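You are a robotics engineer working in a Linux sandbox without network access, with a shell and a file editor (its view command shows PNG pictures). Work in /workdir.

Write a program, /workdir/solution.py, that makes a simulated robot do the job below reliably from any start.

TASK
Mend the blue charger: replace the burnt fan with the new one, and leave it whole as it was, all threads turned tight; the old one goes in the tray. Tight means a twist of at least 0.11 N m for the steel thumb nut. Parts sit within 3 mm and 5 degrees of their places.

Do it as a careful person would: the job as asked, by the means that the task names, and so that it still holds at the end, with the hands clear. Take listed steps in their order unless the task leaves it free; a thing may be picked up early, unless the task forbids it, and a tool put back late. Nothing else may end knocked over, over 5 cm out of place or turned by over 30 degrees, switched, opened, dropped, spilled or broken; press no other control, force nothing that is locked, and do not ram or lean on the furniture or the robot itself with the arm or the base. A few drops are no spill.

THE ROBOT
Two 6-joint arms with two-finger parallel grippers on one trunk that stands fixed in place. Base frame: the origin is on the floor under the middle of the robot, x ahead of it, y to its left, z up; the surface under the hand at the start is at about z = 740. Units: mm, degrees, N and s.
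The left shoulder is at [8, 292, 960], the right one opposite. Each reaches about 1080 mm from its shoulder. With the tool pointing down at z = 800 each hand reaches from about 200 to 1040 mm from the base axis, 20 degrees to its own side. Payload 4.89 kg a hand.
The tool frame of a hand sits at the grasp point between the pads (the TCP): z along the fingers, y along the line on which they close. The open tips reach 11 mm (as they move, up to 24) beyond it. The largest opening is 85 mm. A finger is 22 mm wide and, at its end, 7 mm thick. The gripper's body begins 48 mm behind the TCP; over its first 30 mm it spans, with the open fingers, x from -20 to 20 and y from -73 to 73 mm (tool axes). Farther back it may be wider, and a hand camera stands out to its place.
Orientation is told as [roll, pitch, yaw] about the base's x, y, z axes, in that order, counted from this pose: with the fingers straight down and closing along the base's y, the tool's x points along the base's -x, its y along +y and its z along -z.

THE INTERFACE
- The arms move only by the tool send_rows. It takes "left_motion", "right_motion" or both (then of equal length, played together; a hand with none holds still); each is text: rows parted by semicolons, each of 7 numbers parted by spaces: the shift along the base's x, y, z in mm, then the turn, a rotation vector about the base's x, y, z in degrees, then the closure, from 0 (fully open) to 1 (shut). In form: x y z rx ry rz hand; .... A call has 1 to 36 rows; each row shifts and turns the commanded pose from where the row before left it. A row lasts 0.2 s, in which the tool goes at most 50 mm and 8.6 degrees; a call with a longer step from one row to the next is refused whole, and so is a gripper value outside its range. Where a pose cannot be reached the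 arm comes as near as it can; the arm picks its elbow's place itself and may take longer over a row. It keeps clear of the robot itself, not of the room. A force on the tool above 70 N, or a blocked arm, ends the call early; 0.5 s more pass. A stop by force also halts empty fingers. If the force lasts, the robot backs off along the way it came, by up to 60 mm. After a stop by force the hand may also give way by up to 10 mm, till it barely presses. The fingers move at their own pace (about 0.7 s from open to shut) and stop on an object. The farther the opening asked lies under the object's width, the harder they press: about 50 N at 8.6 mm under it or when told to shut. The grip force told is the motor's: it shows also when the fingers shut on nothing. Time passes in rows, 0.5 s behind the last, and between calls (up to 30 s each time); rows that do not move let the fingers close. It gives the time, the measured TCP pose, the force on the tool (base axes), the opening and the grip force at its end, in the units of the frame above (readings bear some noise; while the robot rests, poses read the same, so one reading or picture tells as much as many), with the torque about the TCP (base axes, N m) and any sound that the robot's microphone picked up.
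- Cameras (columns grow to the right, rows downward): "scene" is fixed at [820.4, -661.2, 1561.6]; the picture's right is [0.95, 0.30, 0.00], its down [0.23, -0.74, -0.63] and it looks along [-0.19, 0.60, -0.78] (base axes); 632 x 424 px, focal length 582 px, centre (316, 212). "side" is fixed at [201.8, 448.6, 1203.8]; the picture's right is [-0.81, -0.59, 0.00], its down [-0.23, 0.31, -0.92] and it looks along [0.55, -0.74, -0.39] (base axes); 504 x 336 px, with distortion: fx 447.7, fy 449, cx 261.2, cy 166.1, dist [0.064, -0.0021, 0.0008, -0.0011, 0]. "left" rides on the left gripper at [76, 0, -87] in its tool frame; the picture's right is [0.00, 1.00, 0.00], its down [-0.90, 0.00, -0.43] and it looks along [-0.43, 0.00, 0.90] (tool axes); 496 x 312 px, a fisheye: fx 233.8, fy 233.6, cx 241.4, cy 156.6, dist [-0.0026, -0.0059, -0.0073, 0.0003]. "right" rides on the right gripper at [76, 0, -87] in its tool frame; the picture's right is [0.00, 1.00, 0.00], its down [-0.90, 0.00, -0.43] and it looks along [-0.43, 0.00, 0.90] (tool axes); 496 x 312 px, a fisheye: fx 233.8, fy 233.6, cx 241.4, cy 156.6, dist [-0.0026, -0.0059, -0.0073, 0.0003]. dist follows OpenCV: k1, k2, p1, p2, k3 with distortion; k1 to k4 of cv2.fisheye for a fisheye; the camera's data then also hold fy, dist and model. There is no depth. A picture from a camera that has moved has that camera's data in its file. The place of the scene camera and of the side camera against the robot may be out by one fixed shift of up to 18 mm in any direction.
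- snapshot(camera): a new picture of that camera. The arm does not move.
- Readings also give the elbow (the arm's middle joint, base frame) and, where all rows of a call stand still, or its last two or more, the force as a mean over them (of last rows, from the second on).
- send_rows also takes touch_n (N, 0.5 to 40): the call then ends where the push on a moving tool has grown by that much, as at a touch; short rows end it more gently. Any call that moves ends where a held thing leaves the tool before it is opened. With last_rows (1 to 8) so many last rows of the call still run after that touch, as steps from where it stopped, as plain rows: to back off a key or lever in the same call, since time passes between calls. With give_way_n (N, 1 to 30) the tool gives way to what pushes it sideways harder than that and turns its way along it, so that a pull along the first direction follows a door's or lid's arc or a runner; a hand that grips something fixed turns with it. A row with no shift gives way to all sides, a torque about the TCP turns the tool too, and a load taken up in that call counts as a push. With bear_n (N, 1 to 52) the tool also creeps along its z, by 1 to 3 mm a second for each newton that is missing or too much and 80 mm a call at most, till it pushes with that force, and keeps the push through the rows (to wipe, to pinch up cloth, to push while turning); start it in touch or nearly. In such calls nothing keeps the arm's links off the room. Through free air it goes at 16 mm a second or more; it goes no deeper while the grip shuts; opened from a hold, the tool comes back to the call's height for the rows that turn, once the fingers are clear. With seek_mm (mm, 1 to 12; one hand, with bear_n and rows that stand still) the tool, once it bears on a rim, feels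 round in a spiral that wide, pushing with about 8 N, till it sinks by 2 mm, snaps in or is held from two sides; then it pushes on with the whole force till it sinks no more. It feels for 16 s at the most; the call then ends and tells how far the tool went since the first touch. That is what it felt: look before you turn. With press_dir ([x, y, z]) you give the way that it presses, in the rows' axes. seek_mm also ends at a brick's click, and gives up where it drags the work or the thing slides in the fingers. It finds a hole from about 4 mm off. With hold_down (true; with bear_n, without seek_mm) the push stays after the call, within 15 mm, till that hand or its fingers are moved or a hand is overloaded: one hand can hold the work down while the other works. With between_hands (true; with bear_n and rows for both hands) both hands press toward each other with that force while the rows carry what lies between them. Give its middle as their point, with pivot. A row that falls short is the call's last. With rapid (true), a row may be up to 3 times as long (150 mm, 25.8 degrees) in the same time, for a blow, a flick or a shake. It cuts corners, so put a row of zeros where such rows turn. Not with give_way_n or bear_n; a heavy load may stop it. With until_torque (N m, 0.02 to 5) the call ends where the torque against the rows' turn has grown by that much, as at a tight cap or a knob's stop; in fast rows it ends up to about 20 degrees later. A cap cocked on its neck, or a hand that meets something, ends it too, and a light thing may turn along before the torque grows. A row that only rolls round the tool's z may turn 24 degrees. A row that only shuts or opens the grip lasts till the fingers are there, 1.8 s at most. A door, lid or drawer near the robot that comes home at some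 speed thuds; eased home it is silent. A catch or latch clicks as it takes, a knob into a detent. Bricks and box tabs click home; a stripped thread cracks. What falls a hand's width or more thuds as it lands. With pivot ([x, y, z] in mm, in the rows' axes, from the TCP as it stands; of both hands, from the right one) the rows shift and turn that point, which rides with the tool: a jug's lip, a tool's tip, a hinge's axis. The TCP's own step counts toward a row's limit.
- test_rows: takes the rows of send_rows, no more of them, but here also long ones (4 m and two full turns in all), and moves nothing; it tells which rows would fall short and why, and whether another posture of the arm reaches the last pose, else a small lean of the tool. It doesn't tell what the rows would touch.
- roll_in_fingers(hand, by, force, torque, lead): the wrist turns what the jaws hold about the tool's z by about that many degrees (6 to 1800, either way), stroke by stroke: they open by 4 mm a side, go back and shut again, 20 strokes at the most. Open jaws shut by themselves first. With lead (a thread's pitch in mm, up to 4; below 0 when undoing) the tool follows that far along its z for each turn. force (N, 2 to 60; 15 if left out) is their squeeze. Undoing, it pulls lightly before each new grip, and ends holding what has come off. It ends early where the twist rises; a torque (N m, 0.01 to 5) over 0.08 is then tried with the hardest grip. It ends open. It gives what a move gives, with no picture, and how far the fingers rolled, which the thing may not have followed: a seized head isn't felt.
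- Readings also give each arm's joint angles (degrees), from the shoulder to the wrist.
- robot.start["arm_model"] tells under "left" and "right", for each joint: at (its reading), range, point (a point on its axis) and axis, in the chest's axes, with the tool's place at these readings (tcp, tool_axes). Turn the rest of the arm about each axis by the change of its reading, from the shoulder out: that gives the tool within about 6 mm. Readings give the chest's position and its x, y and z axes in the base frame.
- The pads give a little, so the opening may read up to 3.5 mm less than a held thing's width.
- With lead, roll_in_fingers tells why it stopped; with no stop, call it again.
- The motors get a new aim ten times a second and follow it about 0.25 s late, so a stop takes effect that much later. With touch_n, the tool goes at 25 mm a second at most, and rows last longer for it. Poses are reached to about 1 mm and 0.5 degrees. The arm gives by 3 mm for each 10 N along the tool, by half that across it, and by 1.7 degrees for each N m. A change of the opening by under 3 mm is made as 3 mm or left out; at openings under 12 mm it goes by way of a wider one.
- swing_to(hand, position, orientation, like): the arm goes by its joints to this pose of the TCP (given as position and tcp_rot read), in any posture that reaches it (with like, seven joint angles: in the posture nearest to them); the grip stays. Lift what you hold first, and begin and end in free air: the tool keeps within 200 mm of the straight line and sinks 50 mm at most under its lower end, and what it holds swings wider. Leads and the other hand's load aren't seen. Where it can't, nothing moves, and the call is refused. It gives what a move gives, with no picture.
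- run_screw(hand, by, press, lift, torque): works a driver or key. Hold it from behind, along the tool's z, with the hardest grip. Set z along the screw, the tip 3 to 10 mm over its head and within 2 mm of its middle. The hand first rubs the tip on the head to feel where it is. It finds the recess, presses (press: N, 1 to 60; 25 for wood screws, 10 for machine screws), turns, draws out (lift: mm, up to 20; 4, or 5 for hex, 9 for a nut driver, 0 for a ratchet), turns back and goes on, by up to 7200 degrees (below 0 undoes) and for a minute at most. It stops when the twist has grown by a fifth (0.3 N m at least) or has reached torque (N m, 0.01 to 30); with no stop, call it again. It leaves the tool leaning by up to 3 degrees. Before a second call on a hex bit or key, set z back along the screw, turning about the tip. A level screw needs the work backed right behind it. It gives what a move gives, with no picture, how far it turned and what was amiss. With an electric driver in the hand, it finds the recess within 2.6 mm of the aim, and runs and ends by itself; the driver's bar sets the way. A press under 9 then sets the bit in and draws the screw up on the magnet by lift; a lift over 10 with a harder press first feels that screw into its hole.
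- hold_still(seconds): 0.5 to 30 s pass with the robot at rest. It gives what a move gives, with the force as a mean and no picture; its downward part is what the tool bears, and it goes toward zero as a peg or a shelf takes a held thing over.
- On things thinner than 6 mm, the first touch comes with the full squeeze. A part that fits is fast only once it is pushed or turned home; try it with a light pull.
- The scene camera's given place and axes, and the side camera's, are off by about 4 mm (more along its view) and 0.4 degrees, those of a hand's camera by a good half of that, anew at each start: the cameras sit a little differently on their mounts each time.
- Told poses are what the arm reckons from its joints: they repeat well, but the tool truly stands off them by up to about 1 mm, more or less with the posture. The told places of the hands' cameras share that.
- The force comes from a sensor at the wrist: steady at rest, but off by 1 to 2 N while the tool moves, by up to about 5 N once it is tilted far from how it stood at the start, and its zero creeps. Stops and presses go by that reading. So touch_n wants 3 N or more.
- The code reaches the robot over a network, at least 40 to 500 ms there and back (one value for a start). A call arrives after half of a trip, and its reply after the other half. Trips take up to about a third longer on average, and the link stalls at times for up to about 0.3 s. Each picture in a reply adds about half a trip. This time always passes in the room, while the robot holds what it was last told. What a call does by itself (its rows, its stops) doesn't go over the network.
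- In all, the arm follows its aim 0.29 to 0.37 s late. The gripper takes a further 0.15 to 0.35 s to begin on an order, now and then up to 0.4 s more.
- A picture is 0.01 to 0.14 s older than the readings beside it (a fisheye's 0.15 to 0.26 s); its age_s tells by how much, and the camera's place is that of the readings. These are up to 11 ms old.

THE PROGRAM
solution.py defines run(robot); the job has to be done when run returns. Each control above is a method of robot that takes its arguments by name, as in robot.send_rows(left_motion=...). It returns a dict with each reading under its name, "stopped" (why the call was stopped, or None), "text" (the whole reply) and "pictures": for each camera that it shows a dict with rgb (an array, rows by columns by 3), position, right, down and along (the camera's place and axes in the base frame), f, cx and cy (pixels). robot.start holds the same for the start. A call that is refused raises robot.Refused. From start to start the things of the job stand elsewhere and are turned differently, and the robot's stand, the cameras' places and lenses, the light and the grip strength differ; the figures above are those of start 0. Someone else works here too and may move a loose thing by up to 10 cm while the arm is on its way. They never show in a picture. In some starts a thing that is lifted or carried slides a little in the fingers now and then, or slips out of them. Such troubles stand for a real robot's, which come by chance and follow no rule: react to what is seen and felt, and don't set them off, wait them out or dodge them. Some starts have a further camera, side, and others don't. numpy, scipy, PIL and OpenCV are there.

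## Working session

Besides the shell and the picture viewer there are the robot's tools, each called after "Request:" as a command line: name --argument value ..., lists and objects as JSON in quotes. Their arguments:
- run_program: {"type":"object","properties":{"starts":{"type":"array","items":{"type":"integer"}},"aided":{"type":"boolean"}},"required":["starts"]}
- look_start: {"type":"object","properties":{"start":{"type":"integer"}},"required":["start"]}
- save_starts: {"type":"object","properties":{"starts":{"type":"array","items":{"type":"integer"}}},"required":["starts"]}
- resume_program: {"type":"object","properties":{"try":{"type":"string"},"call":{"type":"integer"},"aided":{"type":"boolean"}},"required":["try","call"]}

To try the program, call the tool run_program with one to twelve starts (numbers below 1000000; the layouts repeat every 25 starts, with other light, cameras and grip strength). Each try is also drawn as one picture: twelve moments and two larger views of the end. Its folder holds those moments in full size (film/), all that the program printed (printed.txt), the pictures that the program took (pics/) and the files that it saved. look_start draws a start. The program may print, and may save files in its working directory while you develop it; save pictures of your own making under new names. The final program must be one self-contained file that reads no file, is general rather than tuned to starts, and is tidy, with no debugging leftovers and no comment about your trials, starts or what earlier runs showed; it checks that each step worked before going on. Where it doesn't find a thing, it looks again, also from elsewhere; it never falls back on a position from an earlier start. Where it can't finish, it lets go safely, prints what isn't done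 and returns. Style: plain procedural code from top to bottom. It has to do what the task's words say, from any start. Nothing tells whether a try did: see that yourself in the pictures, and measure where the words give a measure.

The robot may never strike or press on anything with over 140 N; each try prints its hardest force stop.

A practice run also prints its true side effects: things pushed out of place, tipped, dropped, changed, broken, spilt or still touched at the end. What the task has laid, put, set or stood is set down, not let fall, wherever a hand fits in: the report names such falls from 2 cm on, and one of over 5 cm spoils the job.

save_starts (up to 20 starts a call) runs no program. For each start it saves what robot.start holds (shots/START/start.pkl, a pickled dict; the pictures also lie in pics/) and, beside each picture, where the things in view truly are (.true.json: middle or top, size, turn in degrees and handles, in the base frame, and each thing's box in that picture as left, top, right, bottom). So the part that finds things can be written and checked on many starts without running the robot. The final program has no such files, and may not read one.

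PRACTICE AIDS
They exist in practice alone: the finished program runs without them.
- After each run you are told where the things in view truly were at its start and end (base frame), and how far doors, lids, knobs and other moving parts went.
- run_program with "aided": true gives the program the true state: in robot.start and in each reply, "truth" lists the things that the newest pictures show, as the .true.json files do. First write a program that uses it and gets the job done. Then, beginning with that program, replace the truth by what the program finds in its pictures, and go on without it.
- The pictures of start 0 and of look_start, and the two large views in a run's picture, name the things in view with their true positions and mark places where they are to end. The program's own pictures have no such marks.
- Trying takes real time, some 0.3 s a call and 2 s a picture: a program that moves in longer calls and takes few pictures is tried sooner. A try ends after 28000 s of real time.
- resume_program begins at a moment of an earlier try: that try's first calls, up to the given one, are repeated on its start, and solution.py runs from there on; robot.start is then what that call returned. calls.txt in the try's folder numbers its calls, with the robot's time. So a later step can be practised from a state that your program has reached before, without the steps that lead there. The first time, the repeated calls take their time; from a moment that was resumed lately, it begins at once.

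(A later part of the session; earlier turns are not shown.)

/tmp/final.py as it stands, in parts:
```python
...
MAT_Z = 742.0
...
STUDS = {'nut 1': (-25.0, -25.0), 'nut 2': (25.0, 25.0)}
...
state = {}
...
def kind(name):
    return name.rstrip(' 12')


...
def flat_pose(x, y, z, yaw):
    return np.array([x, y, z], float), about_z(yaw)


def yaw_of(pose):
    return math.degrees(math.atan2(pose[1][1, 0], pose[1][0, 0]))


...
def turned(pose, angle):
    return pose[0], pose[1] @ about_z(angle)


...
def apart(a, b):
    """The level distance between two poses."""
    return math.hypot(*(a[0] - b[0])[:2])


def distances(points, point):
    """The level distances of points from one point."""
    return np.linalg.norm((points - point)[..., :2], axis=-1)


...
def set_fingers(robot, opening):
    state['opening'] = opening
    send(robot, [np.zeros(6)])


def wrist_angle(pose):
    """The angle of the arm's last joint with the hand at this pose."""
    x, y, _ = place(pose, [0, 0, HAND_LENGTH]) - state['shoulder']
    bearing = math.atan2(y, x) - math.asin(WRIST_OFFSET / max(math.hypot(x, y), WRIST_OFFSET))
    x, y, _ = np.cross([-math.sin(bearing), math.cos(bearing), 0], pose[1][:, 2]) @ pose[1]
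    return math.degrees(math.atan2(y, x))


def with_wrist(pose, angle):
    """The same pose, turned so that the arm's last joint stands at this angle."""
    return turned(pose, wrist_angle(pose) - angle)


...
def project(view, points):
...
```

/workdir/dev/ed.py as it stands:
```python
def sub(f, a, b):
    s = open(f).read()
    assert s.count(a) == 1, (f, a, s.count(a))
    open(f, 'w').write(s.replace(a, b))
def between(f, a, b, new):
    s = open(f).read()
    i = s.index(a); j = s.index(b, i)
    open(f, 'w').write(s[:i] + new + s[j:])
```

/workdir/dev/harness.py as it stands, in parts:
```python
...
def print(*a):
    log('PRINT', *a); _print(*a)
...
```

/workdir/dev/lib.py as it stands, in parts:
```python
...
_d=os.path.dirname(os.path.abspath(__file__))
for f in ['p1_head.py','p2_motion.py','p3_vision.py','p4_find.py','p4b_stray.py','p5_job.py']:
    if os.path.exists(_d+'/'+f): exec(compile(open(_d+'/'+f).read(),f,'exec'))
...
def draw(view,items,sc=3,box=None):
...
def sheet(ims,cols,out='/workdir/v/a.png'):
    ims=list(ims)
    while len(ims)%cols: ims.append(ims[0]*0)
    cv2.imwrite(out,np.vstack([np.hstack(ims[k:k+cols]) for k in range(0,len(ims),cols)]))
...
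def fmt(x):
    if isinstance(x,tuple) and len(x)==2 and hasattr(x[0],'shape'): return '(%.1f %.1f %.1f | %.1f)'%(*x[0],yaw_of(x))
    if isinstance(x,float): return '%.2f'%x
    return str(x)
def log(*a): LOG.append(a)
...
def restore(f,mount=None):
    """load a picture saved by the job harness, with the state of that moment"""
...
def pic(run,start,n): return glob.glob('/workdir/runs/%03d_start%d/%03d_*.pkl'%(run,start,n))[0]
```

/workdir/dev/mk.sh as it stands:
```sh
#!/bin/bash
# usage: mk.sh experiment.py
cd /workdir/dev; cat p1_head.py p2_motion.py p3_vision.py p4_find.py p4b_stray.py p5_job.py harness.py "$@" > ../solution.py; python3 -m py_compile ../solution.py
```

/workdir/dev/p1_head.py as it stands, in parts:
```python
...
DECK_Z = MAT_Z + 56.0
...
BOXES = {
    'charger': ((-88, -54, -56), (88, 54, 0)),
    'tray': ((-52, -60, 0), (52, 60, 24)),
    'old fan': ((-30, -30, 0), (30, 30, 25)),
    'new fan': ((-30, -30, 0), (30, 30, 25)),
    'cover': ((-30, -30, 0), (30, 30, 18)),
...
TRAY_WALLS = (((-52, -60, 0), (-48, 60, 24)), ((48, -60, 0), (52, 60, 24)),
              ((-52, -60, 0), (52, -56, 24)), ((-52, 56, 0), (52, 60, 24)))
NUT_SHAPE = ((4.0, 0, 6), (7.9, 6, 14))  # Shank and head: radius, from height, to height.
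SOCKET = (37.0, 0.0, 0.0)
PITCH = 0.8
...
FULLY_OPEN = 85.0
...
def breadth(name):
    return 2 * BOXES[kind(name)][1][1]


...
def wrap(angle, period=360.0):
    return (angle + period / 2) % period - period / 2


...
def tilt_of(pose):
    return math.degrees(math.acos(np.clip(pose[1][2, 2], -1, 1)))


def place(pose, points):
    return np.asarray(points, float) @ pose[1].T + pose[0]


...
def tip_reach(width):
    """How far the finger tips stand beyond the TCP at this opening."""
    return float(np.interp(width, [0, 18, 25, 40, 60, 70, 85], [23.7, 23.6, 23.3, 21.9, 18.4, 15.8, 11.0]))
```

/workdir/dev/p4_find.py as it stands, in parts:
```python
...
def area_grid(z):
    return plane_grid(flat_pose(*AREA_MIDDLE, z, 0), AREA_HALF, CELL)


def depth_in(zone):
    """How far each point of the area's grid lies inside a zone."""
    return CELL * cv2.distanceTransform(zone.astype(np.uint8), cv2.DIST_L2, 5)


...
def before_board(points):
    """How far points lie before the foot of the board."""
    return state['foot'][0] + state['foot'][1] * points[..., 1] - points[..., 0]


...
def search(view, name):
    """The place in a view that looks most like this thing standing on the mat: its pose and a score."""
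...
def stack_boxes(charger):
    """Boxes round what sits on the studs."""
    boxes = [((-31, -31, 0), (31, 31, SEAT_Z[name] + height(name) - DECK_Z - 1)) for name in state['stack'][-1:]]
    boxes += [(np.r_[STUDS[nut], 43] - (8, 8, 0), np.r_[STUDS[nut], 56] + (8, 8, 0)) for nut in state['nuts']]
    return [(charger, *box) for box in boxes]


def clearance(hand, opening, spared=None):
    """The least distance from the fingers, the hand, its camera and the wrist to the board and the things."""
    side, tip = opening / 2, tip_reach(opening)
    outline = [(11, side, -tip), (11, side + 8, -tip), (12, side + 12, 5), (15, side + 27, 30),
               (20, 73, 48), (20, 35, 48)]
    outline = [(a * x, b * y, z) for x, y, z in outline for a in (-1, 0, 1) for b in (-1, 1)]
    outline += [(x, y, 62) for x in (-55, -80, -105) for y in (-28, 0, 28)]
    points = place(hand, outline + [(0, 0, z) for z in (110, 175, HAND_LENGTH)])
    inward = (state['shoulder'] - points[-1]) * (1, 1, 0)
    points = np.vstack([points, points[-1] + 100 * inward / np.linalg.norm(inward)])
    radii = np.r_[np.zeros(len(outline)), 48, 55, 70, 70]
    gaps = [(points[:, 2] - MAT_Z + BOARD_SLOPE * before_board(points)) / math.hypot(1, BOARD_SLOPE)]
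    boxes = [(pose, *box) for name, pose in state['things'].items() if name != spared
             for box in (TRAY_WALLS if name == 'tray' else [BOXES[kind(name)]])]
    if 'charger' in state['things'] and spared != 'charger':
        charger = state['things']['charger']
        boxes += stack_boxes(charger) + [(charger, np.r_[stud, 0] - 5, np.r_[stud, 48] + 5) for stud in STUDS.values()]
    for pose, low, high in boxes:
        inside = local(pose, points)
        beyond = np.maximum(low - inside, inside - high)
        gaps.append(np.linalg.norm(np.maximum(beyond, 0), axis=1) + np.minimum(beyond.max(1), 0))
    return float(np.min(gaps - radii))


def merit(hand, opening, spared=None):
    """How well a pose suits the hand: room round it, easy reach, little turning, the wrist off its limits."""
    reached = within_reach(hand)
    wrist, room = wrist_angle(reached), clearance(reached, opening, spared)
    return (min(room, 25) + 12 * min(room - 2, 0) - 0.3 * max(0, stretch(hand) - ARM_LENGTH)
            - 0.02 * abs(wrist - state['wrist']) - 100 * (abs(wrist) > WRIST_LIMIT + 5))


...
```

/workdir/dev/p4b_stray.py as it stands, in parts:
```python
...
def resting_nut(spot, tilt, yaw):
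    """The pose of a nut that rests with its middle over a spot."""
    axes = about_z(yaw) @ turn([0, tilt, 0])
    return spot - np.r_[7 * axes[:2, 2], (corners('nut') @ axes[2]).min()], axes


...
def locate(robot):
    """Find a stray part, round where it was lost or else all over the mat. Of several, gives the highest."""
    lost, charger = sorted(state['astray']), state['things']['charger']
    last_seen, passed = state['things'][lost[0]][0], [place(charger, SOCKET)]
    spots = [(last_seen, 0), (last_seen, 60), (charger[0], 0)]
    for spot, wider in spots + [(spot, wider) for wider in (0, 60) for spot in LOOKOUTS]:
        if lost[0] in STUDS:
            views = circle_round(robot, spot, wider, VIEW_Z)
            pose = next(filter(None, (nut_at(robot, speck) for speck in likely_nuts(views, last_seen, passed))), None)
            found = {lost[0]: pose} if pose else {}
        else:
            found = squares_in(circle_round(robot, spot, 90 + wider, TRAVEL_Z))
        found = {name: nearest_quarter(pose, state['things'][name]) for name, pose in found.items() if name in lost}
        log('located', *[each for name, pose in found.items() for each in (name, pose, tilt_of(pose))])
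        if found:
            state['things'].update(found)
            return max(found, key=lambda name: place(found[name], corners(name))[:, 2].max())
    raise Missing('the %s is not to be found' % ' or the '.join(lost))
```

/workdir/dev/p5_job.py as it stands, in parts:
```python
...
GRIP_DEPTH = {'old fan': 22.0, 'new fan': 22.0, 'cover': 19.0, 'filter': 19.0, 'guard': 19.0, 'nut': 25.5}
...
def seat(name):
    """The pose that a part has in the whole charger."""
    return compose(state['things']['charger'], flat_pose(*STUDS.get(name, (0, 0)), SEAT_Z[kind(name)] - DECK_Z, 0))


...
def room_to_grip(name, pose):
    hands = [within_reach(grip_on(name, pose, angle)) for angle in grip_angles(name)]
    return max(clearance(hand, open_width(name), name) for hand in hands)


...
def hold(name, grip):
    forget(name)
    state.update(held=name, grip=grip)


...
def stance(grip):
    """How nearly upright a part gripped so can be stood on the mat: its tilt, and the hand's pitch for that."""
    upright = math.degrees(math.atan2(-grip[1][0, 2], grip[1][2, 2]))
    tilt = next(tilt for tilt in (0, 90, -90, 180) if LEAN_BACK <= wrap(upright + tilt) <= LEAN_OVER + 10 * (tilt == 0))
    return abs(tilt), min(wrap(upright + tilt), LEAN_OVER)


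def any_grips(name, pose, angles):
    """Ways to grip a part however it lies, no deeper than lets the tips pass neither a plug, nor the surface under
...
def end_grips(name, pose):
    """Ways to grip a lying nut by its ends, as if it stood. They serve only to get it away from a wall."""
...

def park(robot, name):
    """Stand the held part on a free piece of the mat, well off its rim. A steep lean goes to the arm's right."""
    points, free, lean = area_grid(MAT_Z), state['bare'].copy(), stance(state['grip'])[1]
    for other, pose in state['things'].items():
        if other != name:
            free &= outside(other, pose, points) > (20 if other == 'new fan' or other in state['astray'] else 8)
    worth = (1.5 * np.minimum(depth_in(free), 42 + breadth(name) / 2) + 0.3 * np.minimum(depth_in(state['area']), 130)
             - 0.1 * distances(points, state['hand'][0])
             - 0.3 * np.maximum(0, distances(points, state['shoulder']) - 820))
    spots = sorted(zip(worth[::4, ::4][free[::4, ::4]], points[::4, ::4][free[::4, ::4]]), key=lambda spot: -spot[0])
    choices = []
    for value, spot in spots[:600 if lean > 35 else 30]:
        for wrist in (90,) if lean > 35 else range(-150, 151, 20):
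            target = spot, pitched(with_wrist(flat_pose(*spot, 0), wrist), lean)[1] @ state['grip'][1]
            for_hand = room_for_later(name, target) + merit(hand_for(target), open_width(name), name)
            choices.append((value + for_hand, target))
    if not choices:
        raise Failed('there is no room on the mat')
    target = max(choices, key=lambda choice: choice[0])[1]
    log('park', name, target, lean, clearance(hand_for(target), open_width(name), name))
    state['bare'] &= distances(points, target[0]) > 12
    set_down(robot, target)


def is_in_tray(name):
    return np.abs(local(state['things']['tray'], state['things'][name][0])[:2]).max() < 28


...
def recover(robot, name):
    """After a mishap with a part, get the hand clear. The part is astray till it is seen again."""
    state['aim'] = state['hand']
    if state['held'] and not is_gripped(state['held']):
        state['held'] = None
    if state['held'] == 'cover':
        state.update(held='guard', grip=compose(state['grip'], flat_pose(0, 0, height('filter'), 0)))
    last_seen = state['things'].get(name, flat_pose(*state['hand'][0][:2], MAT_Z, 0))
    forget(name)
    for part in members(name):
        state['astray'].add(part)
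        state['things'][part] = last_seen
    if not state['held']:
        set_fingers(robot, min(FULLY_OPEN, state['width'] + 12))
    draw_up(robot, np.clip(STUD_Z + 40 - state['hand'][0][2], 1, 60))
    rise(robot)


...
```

View /workdir/v/a.png

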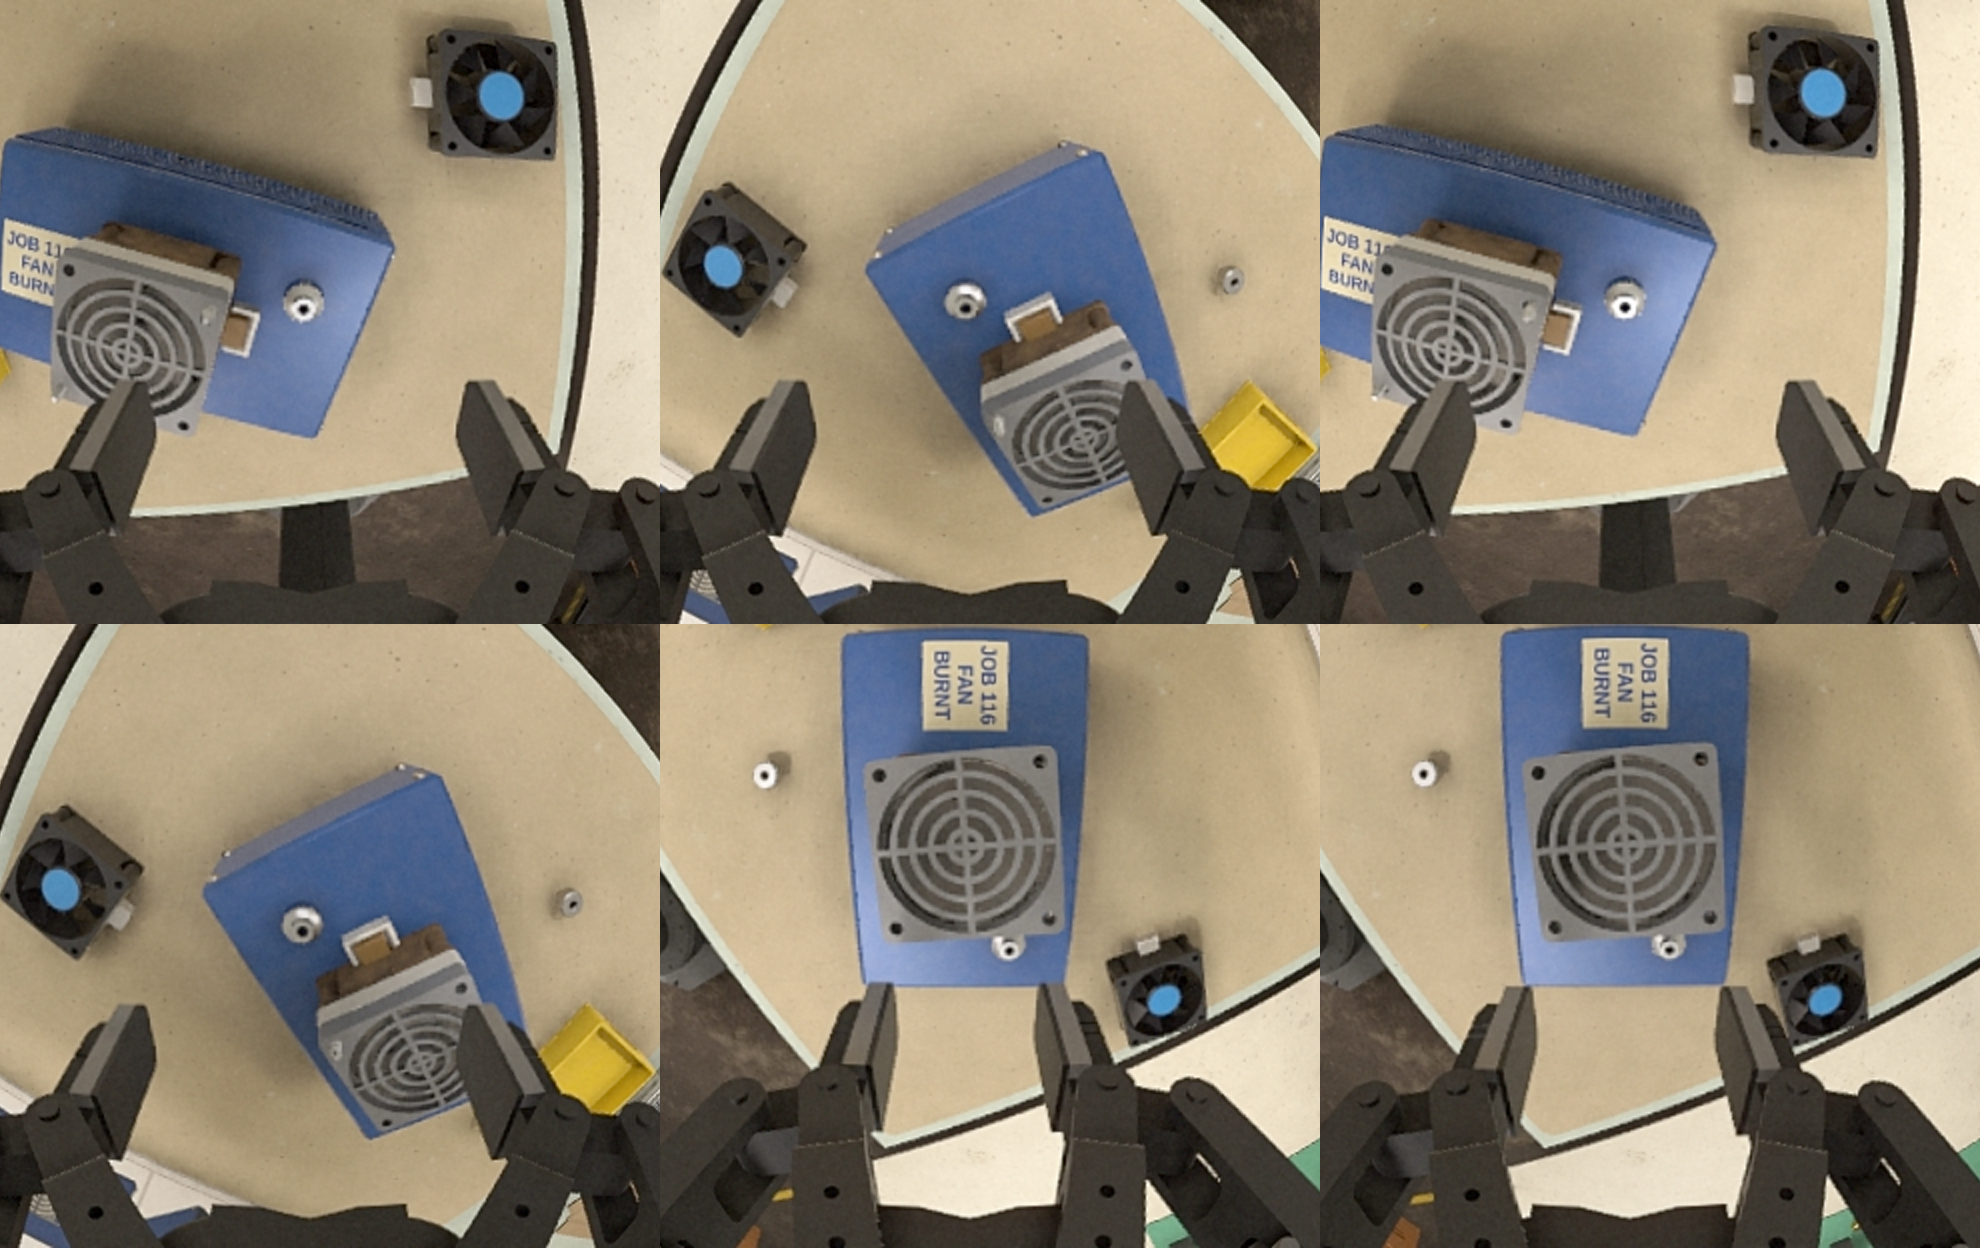

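```bash
cd /workdir/dev; python3 - <<'E'
from ed import *
sub('p3_vision.py' if 'def clearance' in open('p3_vision.py').read() else 'p4_find.py','XXXX','XXXX') if False else None
E
grep -n "def clearance" p*.py; cat ed.py; cat > t74.py <<'E'
from lib import *
import re
for d in sorted(glob.glob('/workdir/runs/04[57]_start*'))+['/workdir/runs/050_start426']:
    out=[]
    for l in [l for l in open(d+'/log.txt') if re.search(' down (nut|cover)',l)][:3]:
        m=re.search(r' p(\d+) down (.*) True \((\S+) (\S+)',l)
        if not m: continue
        restore(glob.glob(d+'/%03d_*.pkl'%int(m[1]))[0])
        pts=area_grid(MAT_Z); p=np.array([float(m[3]),float(m[4]),742]); c=np.unravel_index(distances(pts,p).argmin(),pts.shape[:2])
        a=state['area']; front=pts[c[0]][a[c[0]]][:,0].min()+30; right=pts[:,c[1]][a[:,c[1]]][:,1].min()+30
        out.append('%s (%4.0f %4.0f) front %3.0f right %3.0f board %3.0f'%(m[2],p[0],p[1],p[0]-front,p[1]-right,before_board(p)))
    print(d[-3:],' | '.join(out))
E
python3 t74.py
```

```text
p4_find.py:123:def clearance(hand, opening, spared=None):
def sub(f, a, b):
    s = open(f).read()
    assert s.count(a) == 1, (f, a, s.count(a))
    open(f, 'w').write(s.replace(a, b))
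def between(f, a, b, new):
    s = open(f).read()
    i = s.index(a); j = s.index(b, i)
    open(f, 'w').write(s[:i] + new + s[j:])
513 nut 1 ( 630 -220) front 117 right 107 board 217 | nut 2 ( 590   20) front  80 right 347 board 331 | cover ( 800 -140) front 290 right 188 board  73
514 nut 1 ( 600  -60) front  85 right 318 board 263 | nut 2 ( 580 -130) front  65 right 245 board 273 | cover ( 580   20) front  65 right 395 board 292
515 nut 1 ( 790 -180) front 178 right 100 board 282 | nut 2 ( 720   30) front 107 right 310 board 322 | cover ( 700 -200) front  88 right  80 board 375
516 nut 1 ( 750  -70) front 238 right 208 board 215 | nut 2 ( 750 -140) front 237 right 137 board 211 | cover ( 831 -190) front 318 right  88 board 128
517 nut 1 ( 750 -240) front 187 right 140 board 234 | nut 1 ( 791  -60) front 228 right 320 board 212 | nut 1 ( 760 -300) front 197 right  80 board 218
518 nut 1 ( 710 -310) front  97 right 118 board 216 | nut 2 ( 690  -60) front  78 right 368 board 285 | cover ( 670 -370) front  58 right  57 board 244
519 nut 1 ( 640 -171) front 135 right 104 board 227 | nut 2 ( 750  -80) front 245 right 195 board 106 | cover ( 569 -210) front  64 right  65 board 302
520 nut 1 ( 720 -110) front 210 right 170 board 245 | nut 2 ( 720  -41) front 210 right 239 board 239 | cover ( 660 -180) front 150 right 100 board 310
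521 nut 1 ( 820 -180) front 310 right 145 board 127 | nut 2 ( 620  -50) front 110 right 275 board 319 | cover ( 610 -220) front 100 right 105 board 338
522 nut 1 ( 761  -40) front 251 right 188 board 132 | nut 2 ( 739   30) front 229 right 257 board 149 | cover ( 770  120) front 260 right 348 board 112
523 nut 1 ( 790 -130) front 278 right 240 board 140 | nut 2 ( 590  -30) front  78 right 340 board 350 | cover ( 849  -60) front 337 right 310 board  88
524 nut 1 ( 800 -280) front 242 right  95 board 202 | nut 2 ( 660    0) front 103 right 375 board 315 | cover ( 750   20) front 192 right 395 board 223
525 nut 1 ( 750 -160) front 235 right 212 board 169 | nut 2 ( 740 -240) front 225 right 133 board 175 | cover ( 810 -300) front 295 right  73 board 101
526 nut 1 ( 560  -10) front  95 right 312 board 350 | nut 2 ( 801 -220) front 336 right 102 board 115 | nut 2 ( 740 -249) front 274 right  73 board 177
527 nut 1 ( 770 -120) front 258 right 102 board 159 | nut 2 ( 710   70) front 197 right 293 board 243 | cover ( 580  120) front  68 right 342 board 379
528 nut 1 ( 700 -190) front  87 right  87 board 251 | nut 2 ( 690  120) front  77 right 398 board 344 | cover ( 880   -1) front 268 right 279 board 121
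529 nut 1 ( 750 -251) front 188 right 174 board 243 | nut 2 ( 839 -299) front 277 right 126 board 146 | cover ( 670 -201) front 108 right 222 board 332
530 nut 1 ( 740  -80) front 128 right 145 board 238 | nut 2 ( 710 -139) front  97 right  86 board 272 | cover ( 680  139) front  70 right 364 board 286
531 nut 1 ( 800 -170) front 193 right 157 board 168 | nut 2 ( 760 -230) front 153 right  98 board 209 | cover ( 860 -240) front 253 right  88 board 110
532 nut 1 ( 540   60) front  78 right 385 board 294 | nut 2 ( 690 -240) front 227 right  88 board 119 | cover ( 530 -270) front  68 right  55 board 276
533 nut 1 ( 680 -100) front 165 right 172 board 258 | nut 2 ( 729 -180) front 214 right  93 board 209 | cover ( 621 -170) front 106 right 103 board 318
534 nut 1 ( 730  -90) front 215 right 130 board 257 | nut 2 ( 660  -80) front 145 right 140 board 327 | cover ( 750  150) front 235 right 370 board 232
535 nut 1 ( 681   10) front 171 right 282 board 297 | nut 2 ( 839 -180) front 327 right  93 board 139 | cover ( 650 -200) front 138 right  72 board 328
536 nut 1 ( 760   10) front 100 right 287 board 353 | nut 2 ( 760 -180) front 100 right  98 board 353 | cover ( 730   89) front  70 right 367 board 383
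426 nut 1 ( 550  -10) front  92 right 312 board 355 | nut 2 ( 771 -160) front 313 right 162 board 138 | cover ( 770 -251) front 310 right  72 board 140
```

```bash
cd /workdir/dev; sed -n '/^def park(/,/^def is_in_tray/p' p5_job.py; sed -n '/^def stack_boxes/,/^def merit/p' p4_find.py; cat > t75.py <<'E'
from lib import *
import re,sys,inspect
src=open('p5_job.py').read(); src=src[src.index('def park('):src.index('def is_in_tray')]
def set_down(robot,target):
    name=state['held']; state['things'][name]=flat_pose(*target[0],yaw_of(target)); state['held']=None; state['tgt']=hand_for2
def run_all(src):
  exec(src,globals()); rows=[]
  for d in sorted(glob.glob('/workdir/runs/04[57]_start*'))+['/workdir/runs/043_start512']:
    f=sorted(glob.glob(d+'/012_*.pkl'))[0]; restore(f); state['wrist']=-165.; out=[]
    for name in ('nut 1','nut 2','cover'):
        hand=with_wrist(flat_pose(*seat(name)[0][:2],905,0),-165) if name!='cover' else flat_pose(*seat(name)[0][:2],905,yaw_of(seat(name)))
        state['hand']=state['aim']=hand; state['wrist']=wrist_angle(hand)
        hold(name,flat_pose(0,0,-GRIP_DEPTH[kind(name)],0)); park(None,name)
        p=state['things'][name][0]; pts=area_grid(MAT_Z); c=np.unravel_index(distances(pts,p).argmin(),pts.shape[:2])
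        a=state['area']; front=pts[c[0]][a[c[0]]][:,0].min()+30; right=pts[:,c[1]][a[:,c[1]]][:,1].min()+30
        out+=[min(p[0]-front,p[1]-right),apart(state['things'][name],hand)]
    out+=[room_to_grip(n,state['things'][n]) for n in ('nut 1','nut 2','cover')]+[room_to_grip('new fan',turned(state['things']['new fan'],0))]
    rows.append(out)
  r=np.array(rows); print('   edge1 far1 edge2 far2 edgeC farC room1 room2 roomC roomF'); 
  for q in (0,10,50,100): print(q,np.percentile(r,q,0).round())
hand_for2=None
run_all(src)
for w,cap in ((0.6,170),(1.0,150),(1.0,190)):
    print(w,cap); run_all(src.replace("0.3 * np.minimum(depth_in(state['area']), 130)","(%s if name in STUDS else 0.3) * np.minimum(depth_in(state['area']), %s if name in STUDS else 130)"%(w,cap)))
E
time python3 t75.py
```

```text
def park(robot, name):
    """Stand the held part on a free piece of the mat, well off its rim. A steep lean goes to the arm's right."""
    points, free, lean = area_grid(MAT_Z), state['bare'].copy(), stance(state['grip'])[1]
    for other, pose in state['things'].items():
        if other != name:
            free &= outside(other, pose, points) > (20 if other == 'new fan' or other in state['astray'] else 8)
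    worth = (1.5 * np.minimum(depth_in(free), 42 + breadth(name) / 2) + 0.3 * np.minimum(depth_in(state['area']), 130)
             - 0.1 * distances(points, state['hand'][0])
             - 0.3 * np.maximum(0, distances(points, state['shoulder']) - 820))
    spots = sorted(zip(worth[::4, ::4][free[::4, ::4]], points[::4, ::4][free[::4, ::4]]), key=lambda spot: -spot[0])
    choices = []
    for value, spot in spots[:600 if lean > 35 else 30]:
        for wrist in (90,) if lean > 35 else range(-150, 151, 20):
            target = spot, pitched(with_wrist(flat_pose(*spot, 0), wrist), lean)[1] @ state['grip'][1]
            for_hand = room_for_later(name, target) + merit(hand_for(target), open_width(name), name)
            choices.append((value + for_hand, target))
    if not choices:
        raise Failed('there is no room on the mat')
    target = max(choices, key=lambda choice: choice[0])[1]
    log('park', name, target, lean, clearance(hand_for(target), open_width(name), name))
    state['bare'] &= distances(points, target[0]) > 12
    set_down(robot, target)


def is_in_tray(name):
def stack_boxes(charger):
    """Boxes round what sits on the studs."""
    boxes = [((-31, -31, 0), (31, 31, SEAT_Z[name] + height(name) - DECK_Z - 1)) for name in state['stack'][-1:]]
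    boxes += [(np.r_[STUDS[nut], 43] - (8, 8, 0), np.r_[STUDS[nut], 56] + (8, 8, 0)) for nut in state['nuts']]
    return [(charger, *box) for box in boxes]


def clearance(hand, opening, spared=None):
    """The least distance from the fingers, the hand, its camera and the wrist to the board and the things."""
    side, tip = opening / 2, tip_reach(opening)
    outline = [(11, side, -tip), (11, side + 8, -tip), (12, side + 12, 5), (15, side + 27, 30),
               (20, 73, 48), (20, 35, 48)]
    outline = [(a * x, b * y, z) for x, y, z in outline for a in (-1, 0, 1) for b in (-1, 1)]
    outline += [(x, y, 62) for x in (-55, -80, -105) for y in (-28, 0, 28)]
    points = place(hand, outline + [(0, 0, z) for z in (110, 175, HAND_LENGTH)])
    inward = (state['shoulder'] - points[-1]) * (1, 1, 0)
    points = np.vstack([points, points[-1] + 100 * inward / np.linalg.norm(inward)])
    radii = np.r_[np.zeros(len(outline)), 48, 55, 70, 70]
    gaps = [(points[:, 2] - MAT_Z + BOARD_SLOPE * before_board(points)) / math.hypot(1, BOARD_SLOPE)]
    boxes = [(pose, *box) for name, pose in state['things'].items() if name != spared
             for box in (TRAY_WALLS if name == 'tray' else [BOXES[kind(name)]])]
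    if 'charger' in state['things'] and spared != 'charger':
        charger = state['things']['charger']
        boxes += stack_boxes(charger) + [(charger, np.r_[stud, 0] - 5, np.r_[stud, 48] + 5) for stud in STUDS.values()]
    for pose, low, high in boxes:
        inside = local(pose, points)
        beyond = np.maximum(low - inside, inside - high)
        gaps.append(np.linalg.norm(np.maximum(beyond, 0), axis=1) + np.minimum(beyond.max(1), 0))
    return float(np.min(gaps - radii))


def merit(hand, opening, spared=None):
   edge1 far1 edge2 far2 edgeC farC room1 room2 roomC roomF
0 [ 78.  87.  65.  88.  55. 134.  19.  26.  19.   5.]
10 [ 86.  90.  80.  97.  66. 155.  26.  29.  22.  20.]
50 [130. 128. 108. 130.  88. 192.  36.  36.  28.  33.]
100 [268. 191. 230. 206. 275. 309.  50.  54.  52.  79.]
0.6 170
   edge1 far1 edge2 far2 edgeC farC room1 room2 roomC roomF
0 [ 85.  88.  75.  94.  55. 128.  17.  25.  18.   5.]
10 [ 94.  90.  78. 102.  62. 142.  27.  27.  21.  20.]
50 [140. 139. 135. 138.  80. 176.  34.  35.  27.  41.]
100 [258. 201. 238. 244. 312. 309.  54.  43.  57.  72.]
1.0 150
   edge1 far1 edge2 far2 edgeC farC room1 room2 roomC roomF
0 [ 85.  88.  85.  94.  55. 128.  17.  16.  18.   5.]
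10 [108.  90.  88. 103.  66. 143.  27.  26.  22.  20.]
50 [152. 141. 125. 138.  80. 184.  34.  35.  27.  33.]
100 [268. 201. 230. 215. 312. 309.  54.  47.  57.  79.]
1.0 190
   edge1 far1 edge2 far2 edgeC farC room1 room2 roomC roomF
0 [ 88.  87.  85.  82.  58. 128.  16.  12.  19.   5.]
10 [112.  91.  96.  98.  68. 154.  18.  20.  23.  20.]
50 [165. 133. 170. 140.  80. 176.  28.  29.  30.  32.]
100 [252. 201. 248. 212. 312. 229.  54.  41.  58.  97.]
real	1m44.272s
user	1m44.161s
sys	0m0.220s
```

```bash
cd /workdir/dev; cp p4_find.py p5_job.py p1_head.py p4b_stray.py bak/; python3 - <<'E'
from ed import *
between('p4_find.py','def clearance(','    points = place(hand, outline +','''def clearance(hand, opening, spared=None):
    """The least distance from the fingers, the hand, its camera and the wrist to the board and the things.

    One thing is spared, and with it the charger's case if it lies on that."""
    side, tip, things = opening / 2, tip_reach(opening), state['things']
    finger = np.vstack([np.linspace((11, 8, -tip), (12, 12, 5), 5), np.linspace((13, 17, 13), (15, 27, 30), 3)])
    outline = [(x, side + part * y, z) for x, y, z in finger for part in (0, 0.5, 1)] + [(20, 73, 48), (20, 35, 48)]
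    outline = [(a * x, b * y, z) for x, y, z in outline for a in (-1, 0, 1) for b in (-1, 1)]
    outline += [(x, y, 62) for x in (-55, -80, -105) for y in (-28, 0, 28)]
''')
between('p4_find.py',"    boxes = [(pose, *box) for name, pose in state['things'].items() if name != spared","    for pose, low, high in boxes:",'''    under = 'charger' if spared in things and things[spared][0][2] > DECK_Z - 2 else None
    boxes = [(pose, *box) for name, pose in things.items() if name not in (spared, under)
             for box in (TRAY_WALLS if name == 'tray' else [BOXES[kind(name)]])]
    if 'charger' in things and spared != 'charger':
        fixtures = [SOCKET] + [(np.r_[stud, 0] - 5, np.r_[stud, 48] + 5) for stud in STUDS.values()]
        boxes += stack_boxes(things['charger']) + [(things['charger'], *box) for box in fixtures]
''')
sub('p1_head.py','SOCKET = (37.0, 0.0, 0.0)','SOCKET = ((30, -10, 0), (44, 10, 12))')
sub('p4b_stray.py','[place(charger, SOCKET)]','[place(charger, SOCKET).mean(0)]')
sub('p5_job.py',"""    if not state['held']:
        set_fingers(robot, min(FULLY_OPEN, state['width'] + 12))
    draw_up""","""    if not state['held'] and not state['opening']:
        set_fingers(robot, min(FULLY_OPEN, state['width'] + 12))
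    draw_up""")
sub('p5_job.py',"""    worth = (1.5 * np.minimum(depth_in(free), 42 + breadth(name) / 2) + 0.3 * np.minimum(depth_in(state['area']), 130)
             - 0.1 * distances(points, state['hand'][0])
""","""    worth = (1.5 * np.minimum(depth_in(free), 42 + breadth(name) / 2)
             + (1.0 if name in STUDS else 0.3) * np.minimum(depth_in(state['area']), 140)
             - 0.1 * distances(points, state['hand'][0])
""")
E
cat > t76.py <<'E'
from lib import *
import time
ims=[]
for n in (26,29,31):
    v=restore(pic(50,436,n)); im=draw(v,[],sc=5); ch=state['things']['charger']
    c=np.array(list(itertools.product(*zip(*SOCKET))),float); uv=(project(v,place(ch,c))+0.5)*5
    for i in range(8):
        for j in range(i):
            if (c[i]!=c[j]).sum()==1: cv2.line(im,tuple(uv[i].astype(int)),tuple(uv[j].astype(int)),(0,0,255),1)
    m=uv.mean(0).astype(int); ims.append(im[m[1]-200:m[1]+200,m[0]-200:m[0]+200])
sheet(ims,3)
restore(pic(50,436,33)); name='nut 2'; state['things'][name]=pose=resting_nut(np.array([840,-122.5,798]),180,0); state['tried']=[]
t=time.time()
ways=[*any_grips(name,pose,range(0,360,30)),*end_grips(name,pose)]
r=[(w[2]+merit(w[0],28,name),w) for w in ways]; print(len(ways),time.time()-t)
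r.sort(key=lambda x:-x[0])
for s,(h,g,q) in r[:5]: print('%.1f'%s,fmt(h),'%.0f'%tilt_of(h),stance(g),'%.1f room %.1f'%(q,clearance(h,28,name)))
for x,y,yaw in ((840,-114.1,-90),(831.6,-122.5,0)):
    h=min(ways,key=lambda w:math.dist(w[0][0],(x,y,826))+abs(wrap(yaw_of(w[0])-yaw))+abs(tilt_of(w[0])-30))[0]; print('tried',fmt(h),clearance(h,28,name))
E
python3 t76.py
```

```text
936 1.1963458061218262
-42.2 (840.0 -131.3 824.5 | 90.0) 30 (90, 60.0) -44.5 room 7.1
-42.7 (840.0 -132.5 824.5 | 90.0) 30 (90, 60.0) -46.2 room 8.4
-43.2 (840.0 -133.7 824.5 | 90.0) 30 (90, 60.0) -47.9 room 9.6
-43.5 (840.0 -134.0 823.7 | 90.0) 40 (90, 50.0) -46.2 room 7.7
-44.6 (840.0 -133.2 824.4 | 90.0) 40 (90, 50.0) -46.5 room 6.9
tried (840.0 -114.1 826.0 | -90.0) -2.4591653754150222
tried (831.6 -122.5 826.0 | 0.0) -2.135761182274017
```

View /workdir/v/a.png

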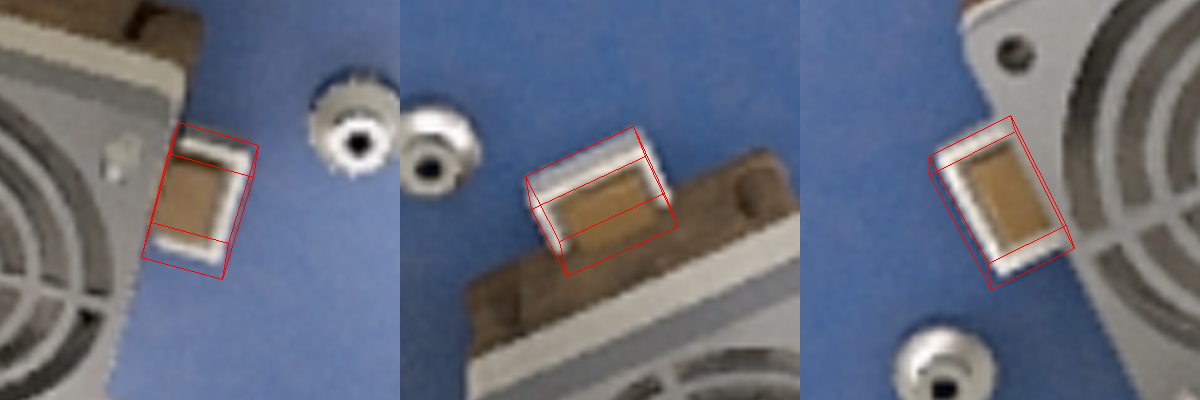

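```bash
cd /workdir/runs; for d in 0[2345]*; do [ -f $d/log.txt ] || continue; grep -q CHAOS $d/log.txt && continue; if grep -q "left the tool" $d/log.txt; then echo "== $d $(tail -1 $d/log.txt | cut -c1-70)"; grep -E -A40 "left the tool" $d/log.txt | grep -E "left the tool|located|Mishap|slipped" | sed -E 's/stopped in row.*measured one//' | cut -c1-130 | head -4; fi; done; echo; for d in 04*  050*; do [ -f $d/log.txt ] && grep -h "CHAOS drop nut" $d/log.txt | cut -c1-190; done
```

```text
== 037_start214 1714s c877 p223 PRINT Done
 661s c228 p72 !! None  [579.2, 29.8, 798.5] [-0.2, 0.7, 0.6] 48.60
 661s c228 p72 PRINT Mishap: the filter slipped out of the fingers.
 696s c253 p81 located filter (576.4 38.0 742.0 | 135.0) 1.55
 770s c295 p91 !! None  [662.3, -333.0, 905.1] [-0.1, 0.6, 0.7] 42.70
== 038_start319 1934s c1021 p363 PRINT Stopped: the nut 1 is not to be found. Not done
 684s c293 p58 !! None  [583.2, -185.9, 857.0] [2.5, 5.2, -3.1] 0.00
 684s c293 p58 PRINT Mishap: the nut 1 slipped out of the fingers.
 760s c337 p75 located
 825s c375 p91 located
== 040_start413  641s c402 p108 PRINT Stopped: the hand met something on its way. Not 
 641s c402 p108 !! None  [647.1, -426.0, 940.3] [1.4, 4.0, -1.7] 0.00
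== 045_start521 1477s c719 p158 PRINT Done: the new fan is in, both nuts are tight and
 626s c287 p59 !! None  [821.0, -256.6, 923.3] [-1.4, -2.9, -3.3] 0.00
 626s c287 p59 PRINT Mishap: the nut 1 slipped out of the fingers.
 692s c331 p76 located nut 1 (832.5 -403.0 756.0 | 180.0) 180.00
 720s c345 p76 !! None  [836.9, -395.8, 911.7] [-1.2, 0.4, -0.6] 0.00
== 045_start522 1526s c920 p207 PRINT Done: the new fan is in, both nuts are tight and
 624s c365 p76 !! None  [799.7, -75.4, 904.3] [-0.4, -0.1, -0.8] 0.00
 624s c365 p76 PRINT Mishap: the nut 1 slipped out of the fingers.
 680s c409 p93 located nut 1 (792.7 -12.8 750.0 | 13.1) 90.00
 770s c466 p110 located nut 1 (536.8 -2.2 750.0 | 48.0) 90.00
== 045_start523 1406s c995 p311 PRINT Stopped: the nut 2 is not to be found. Not done:
 788s c457 p86 !! None  [569.0, -303.1, 911.8] [-1.2, -1.3, 0.7] 0.00
 788s c457 p86 PRINT Mishap: the nut 2 slipped out of the fingers.
 858s c520 p111 located
 900s c558 p127 located
== 046_start517 1065s c545 p104 PRINT Done: the new fan is in, both nuts are tight and
 391s c175 p35 !! None  [735.5, -13.2, 933.6] [0.0, -0.2, 0.6] 0.00
 391s c175 p35 PRINT Mishap: the nut 2 slipped out of the fingers.
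 453s c219 p52 located nut 2 (742.0 5.5 749.9 | -0.0) 90.00
 552s c278 p69 located nut 2 (659.5 0.0 742.0 | 0.0) 0.00
== 046_start521  884s c394 p64 PRINT Done: the new fan is in, both nuts are tight and 
 420s c176 p32 !! None  [737.0, -266.3, 898.6] [-0.8, 0.1, -0.6] 0.00
 420s c176 p32 PRINT Mishap: the new fan slipped out of the fingers.
== 047_start526 1218s c581 p103 PRINT Done: the new fan is in, both nuts are tight and
 284s c113 p16 !! None  [779.4, -130.8, 904.5] [0.2, -0.6, -0.2] 0.00
 284s c113 p16 PRINT Mishap: the nut 2 slipped out of the fingers.
 354s c157 p33 located nut 2 (845.5 -159.0 756.0 | 180.0) 180.00
 457s c213 p50 located nut 2 (800.7 -221.0 749.9 | -174.0) 90.00
== 047_start527 1307s c798 p191 PRINT Done: the new fan is in, both nuts are tight and
 538s c301 p61 !! None  [823.4, -93.3, 918.2] [0.2, -0.9, -0.7] 0.00
 538s c301 p61 PRINT Mishap: the nut 1 slipped out of the fingers.
 590s c345 p78 located nut 1 (796.4 -105.2 749.9 | -4.9) 90.00
 682s c401 p95 located nut 1 (819.5 -159.0 742.0 | -90.0) 0.00

 999s c606 p144 CHAOS drop nut 1 (709.8 -179.3 877.3 | 89.9) [([800.0, -171.0, 749.0], 72.0, 180), ([590.0, 110.0, 749.0], 16.0, 0)]
1629s c993 p235 CHAOS drop nut 2 (578.6 70.6 907.8 | 97.1) [([599.0, -33.0, 848.0], -93.0, 0), ([544.0, 93.0, 749.0], 104.0, 180)]
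 159s c73 p13 CHAOS drop nut 1 (700.0 -189.9 905.1 | 98.8) [([712.0, -186.0, 750.0], -73.0, 90), ([771.0, -47.0, 848.0], -63.0, 0)]
 574s c290 p67 CHAOS drop nut 2 (859.7 10.0 905.0 | 169.7) [([659.0, -130.0, 749.0], 90.0, 0), ([858.0, 19.0, 750.0], 7.0, 90)]
 144s c69 p13 CHAOS drop nut 1 (739.8 29.8 904.9 | 174.2) [([739.0, 29.0, 749.0], 9.0, 0), ([890.0, -98.0, 848.0], -123.0, 0)]
 511s c278 p46 CHAOS drop nut 1 (750.6 -69.8 877.4 | 166.9) [([750.0, -70.0, 749.0], 26.0, 0), ([748.0, -141.0, 749.0], 39.0, 0)]
 807s c439 p69 CHAOS drop nut 2 (657.5 -98.5 909.5 | 88.9) [([598.0, -46.0, 848.0], -43.0, 0), ([678.0, -108.0, 805.0], 93.0, 0)]
 154s c63 p12 CHAOS drop nut 1 (750.2 -240.0 904.9 | 154.0) [([739.0, -254.0, 749.0], 76.0, 0), ([908.0, -217.0, 848.0], -76.0, 0)]
1423s c728 p159 CHAOS drop nut 2 (788.8 -59.5 905.1 | -32.8) [([847.0, -180.0, 848.0], 109.0, 0), ([837.0, 36.0, 749.0], -117.0, 180)]
 148s c62 p12 CHAOS drop nut 1 (766.1 -18.0 905.3 | 97.8) [([590.0, 32.0, 750.0], 10.0, 90), ([859.0, -69.0, 848.0], -92.0, 0)]
 472s c227 p48 CHAOS drop nut 2 (719.1 -109.8 905.2 | 164.6) [([610.0, -150.0, 749.0], 59.0, 0), ([736.0, -107.0, 750.0], 167.0, 90)]
 125s c63 p12 CHAOS drop nut 1 (709.8 -45.6 905.1 | 110.2) [([742.0, -35.0, 805.0], -82.0, 180), ([743.0, -130.0, 848.0], -134.0, 0)]
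 511s c260 p41 CHAOS drop nut 1 (719.7 -45.1 907.3 | 29.9) [([732.0, -42.0, 749.0], 79.0, 0), ([739.0, 39.0, 749.0], -6.0, 0)]
 763s c404 p63 CHAOS drop nut 2 (658.7 -24.5 909.9 | 97.5) [([620.0, -99.0, 848.0], -155.0, 0), ([673.0, -14.0, 749.0], 12.0, 0)]
 130s c62 p12 CHAOS drop nut 1 (789.9 -140.4 905.3 | 161.1) [([736.0, -141.0, 749.0], 26.0, 52), ([698.0, -195.0, 848.0], -77.0, 0)]
 620s c385 p107 CHAOS drop nut 2 (819.6 -189.6 904.8 | 157.5) [([768.0, -79.0, 749.0], 85.0, 0), ([819.0, -191.0, 749.0], 52.0, 0)]
 535s c304 p60 CHAOS drop nut 1 (703.9 25.1 877.7 | -119.7) [([715.0, 16.0, 750.0], 57.0, 90), ([800.0, -270.0, 749.0], 18.0, 0)]
 846s c492 p99 CHAOS drop nut 2 (770.9 -243.2 907.0 | 32.5) [([694.0, -124.0, 848.0], 81.0, 0), ([781.0, -253.0, 749.0], 38.0, 0)]
 548s c240 p41 CHAOS drop nut 1 (582.2 -128.3 913.1 | 177.0) [([666.0, -157.0, 806.0], 8.0, 90), ([740.0, -221.0, 749.0], 48.0, 0)]
 302s c115 p16 CHAOS drop nut 2 (740.0 -221.0 904.7 | 155.7) [([740.0, -151.0, 749.0], 44.0, 0), ([694.0, -223.0, 749.0], -69.0, 180)]
 545s c253 p42 CHAOS drop nut 1 (554.8 -22.4 906.8 | 30.6) [([309.0, 3.0, 8.0], 67.0, 90), ([772.0, -160.0, 749.0], 26.0, 0)]
 749s c403 p65 CHAOS drop nut 2 (658.8 98.5 877.7 | -90.2) [([593.0, -35.0, 848.0], 180.0, 0), ([648.0, 88.0, 750.0], 161.0, 90)]
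 143s c65 p12 CHAOS drop nut 1 (691.3 -175.3 905.1 | 106.7) [([693.0, -138.0, 749.0], 22.0, 0), ([771.0, -47.0, 848.0], -63.0, 0)]
 168s c77 p12 CHAOS drop nut 1 (797.4 -206.4 904.5 | 141.6) [([704.0, -259.0, 750.0], 118.0, 90), ([886.0, -165.0, 848.0], -28.0, 0)]
 555s c289 p65 CHAOS drop nut 2 (856.2 -284.0 904.3 | 103.9) [([659.0, -169.0, 749.0], -64.0, 0), ([853.0, -262.0, 749.0], 36.0, 52)]
 280s c119 p16 CHAOS drop nut 2 (828.0 -120.5 904.6 | 147.6) [([761.0, 10.0, 749.0], -180.0, 0), ([840.0, -123.0, 805.0], -81.0, 180)]
```

```bash
cd /workdir/dev; cat mkres.py b_mend.py; sed -n '118,128p' ../runs/050_start436/calls.txt; ls ../runs/050_start436/01[5-8]*
```

```text
import sys,pickle,base64,glob,subprocess,zlib
# usage: mkres.py body.py run:start:picture ...  -> solution.py that restores the state of the picture resumed at and runs body(robot, key)
ds={}
for a in sys.argv[2:]:
    r,s,n=map(int,a.split(':'))
    d=pickle.load(open(glob.glob('/workdir/runs/%03d_start%d/%03d_*.pkl'%(r,s,n))[0],'rb'))
    ds[a]=dict(state=d['state'],read=d['read'],maps=d['maps'],at=list(d['pic']['position']))
    calls=[l.split()[0] for l in open('/workdir/runs/%03d_start%d/calls.txt'%(r,s)) if 'snapshot' in l]
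    total=len(glob.glob('/workdir/runs/%03d_start%d/[0-9][0-9][0-9]_*.pkl'%(r,s)))
    print(a,'-> try %03d_start%d call'%(r,s),calls[len(calls)-total+n-1])
blob=base64.b64encode(zlib.compress(pickle.dumps(ds))).decode()
open('/tmp/exp.py','w').write('''
import base64, zlib
def run(robot):
    ds = pickle.loads(zlib.decompress(base64.b64decode(%r)))
    key = min(ds, key=lambda k: np.linalg.norm(np.subtract(ds[k]['at'], robot.start['pictures']['right']['position'])))
    d = ds[key]
    state.clear(); state.update(d['state']); state['reply'] = d['read']
    for k, m in d['maps'].items(): state[k] = np.unpackbits(m)[:361*361].reshape(361, 361).astype(bool)
    body(robot, key)
'''%blob+open(sys.argv[1]).read())
subprocess.run(['./mk.sh','/tmp/exp.py'])
def body(robot, key):
    for k, v in dict(astray=set(), done=[], tried=[]).items(): state.setdefault(k, v)
    try:
        mend(robot)
        print('Done')
    except (Failed, Missing, robot.Refused) as trouble:
        print('Stopped', trouble)
    let_go(robot)
118 283.1 s snapshot
119 283.4 s snapshot
120 285.2 s send_rows
121 286.5 s send_rows
122 287.9 s send_rows
123 295.4 s send_rows
124 296.7 s send_rows
125 296.9 s snapshot
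126 299.4 s send_rows
127 300.5 s send_rows
128 302.2 s send_rows
../runs/050_start436/015_confirm.pkl
../runs/050_start436/016_unscrew.pkl
../runs/050_start436/017_confirm.pkl
../runs/050_start436/018_circle_round.pkl
```

```bash
cd /workdir/dev; grep -A4 "CHAOS drop" ../runs/048_start425/log.txt | cut -c1-150; grep -l "678.0, -108.0, 805\|742.0, -35.0, 805" ../runs/*/log.txt; python3 mkres.py b_mend.py 50:436:17 48:425:42; grep -n snapshot ../runs/048_start425/calls.txt | sed -n '41,47p'
```

```text
 548s c240 p41 CHAOS drop nut 1 (582.2 -128.3 913.1 | 177.0) [([666.0, -157.0, 806.0], 8.0, 90), ([740.0, -221.0, 749.0], 48.0, 0)]
 548s c240 p41 PRINT Mishap: the nut 1 slipped out of the fingers.
 557s c243 p41 NEXT nut 1 None {'nut 1'}
 566s c246 p42 measure charger (620.6 -144.9 798.0 | -86.2) 0.96 0.92
 566s c246 p42 stack guard (621.0 -144.3 798.0 | -85.7) 0.95
../runs/041_start416/log.txt
../runs/048_start421/log.txt
50:436:17 -> try 050_start436 call 136
48:425:42 -> try 048_start425 call 253
231:231 535.2 s snapshot
239:239 551.5 s snapshot
240:240 552.3 s snapshot
246:246 567.0 s snapshot
251:251 575.8 s snapshot
253:253 579.0 s snapshot
255:255 582.3 s snapshot
```

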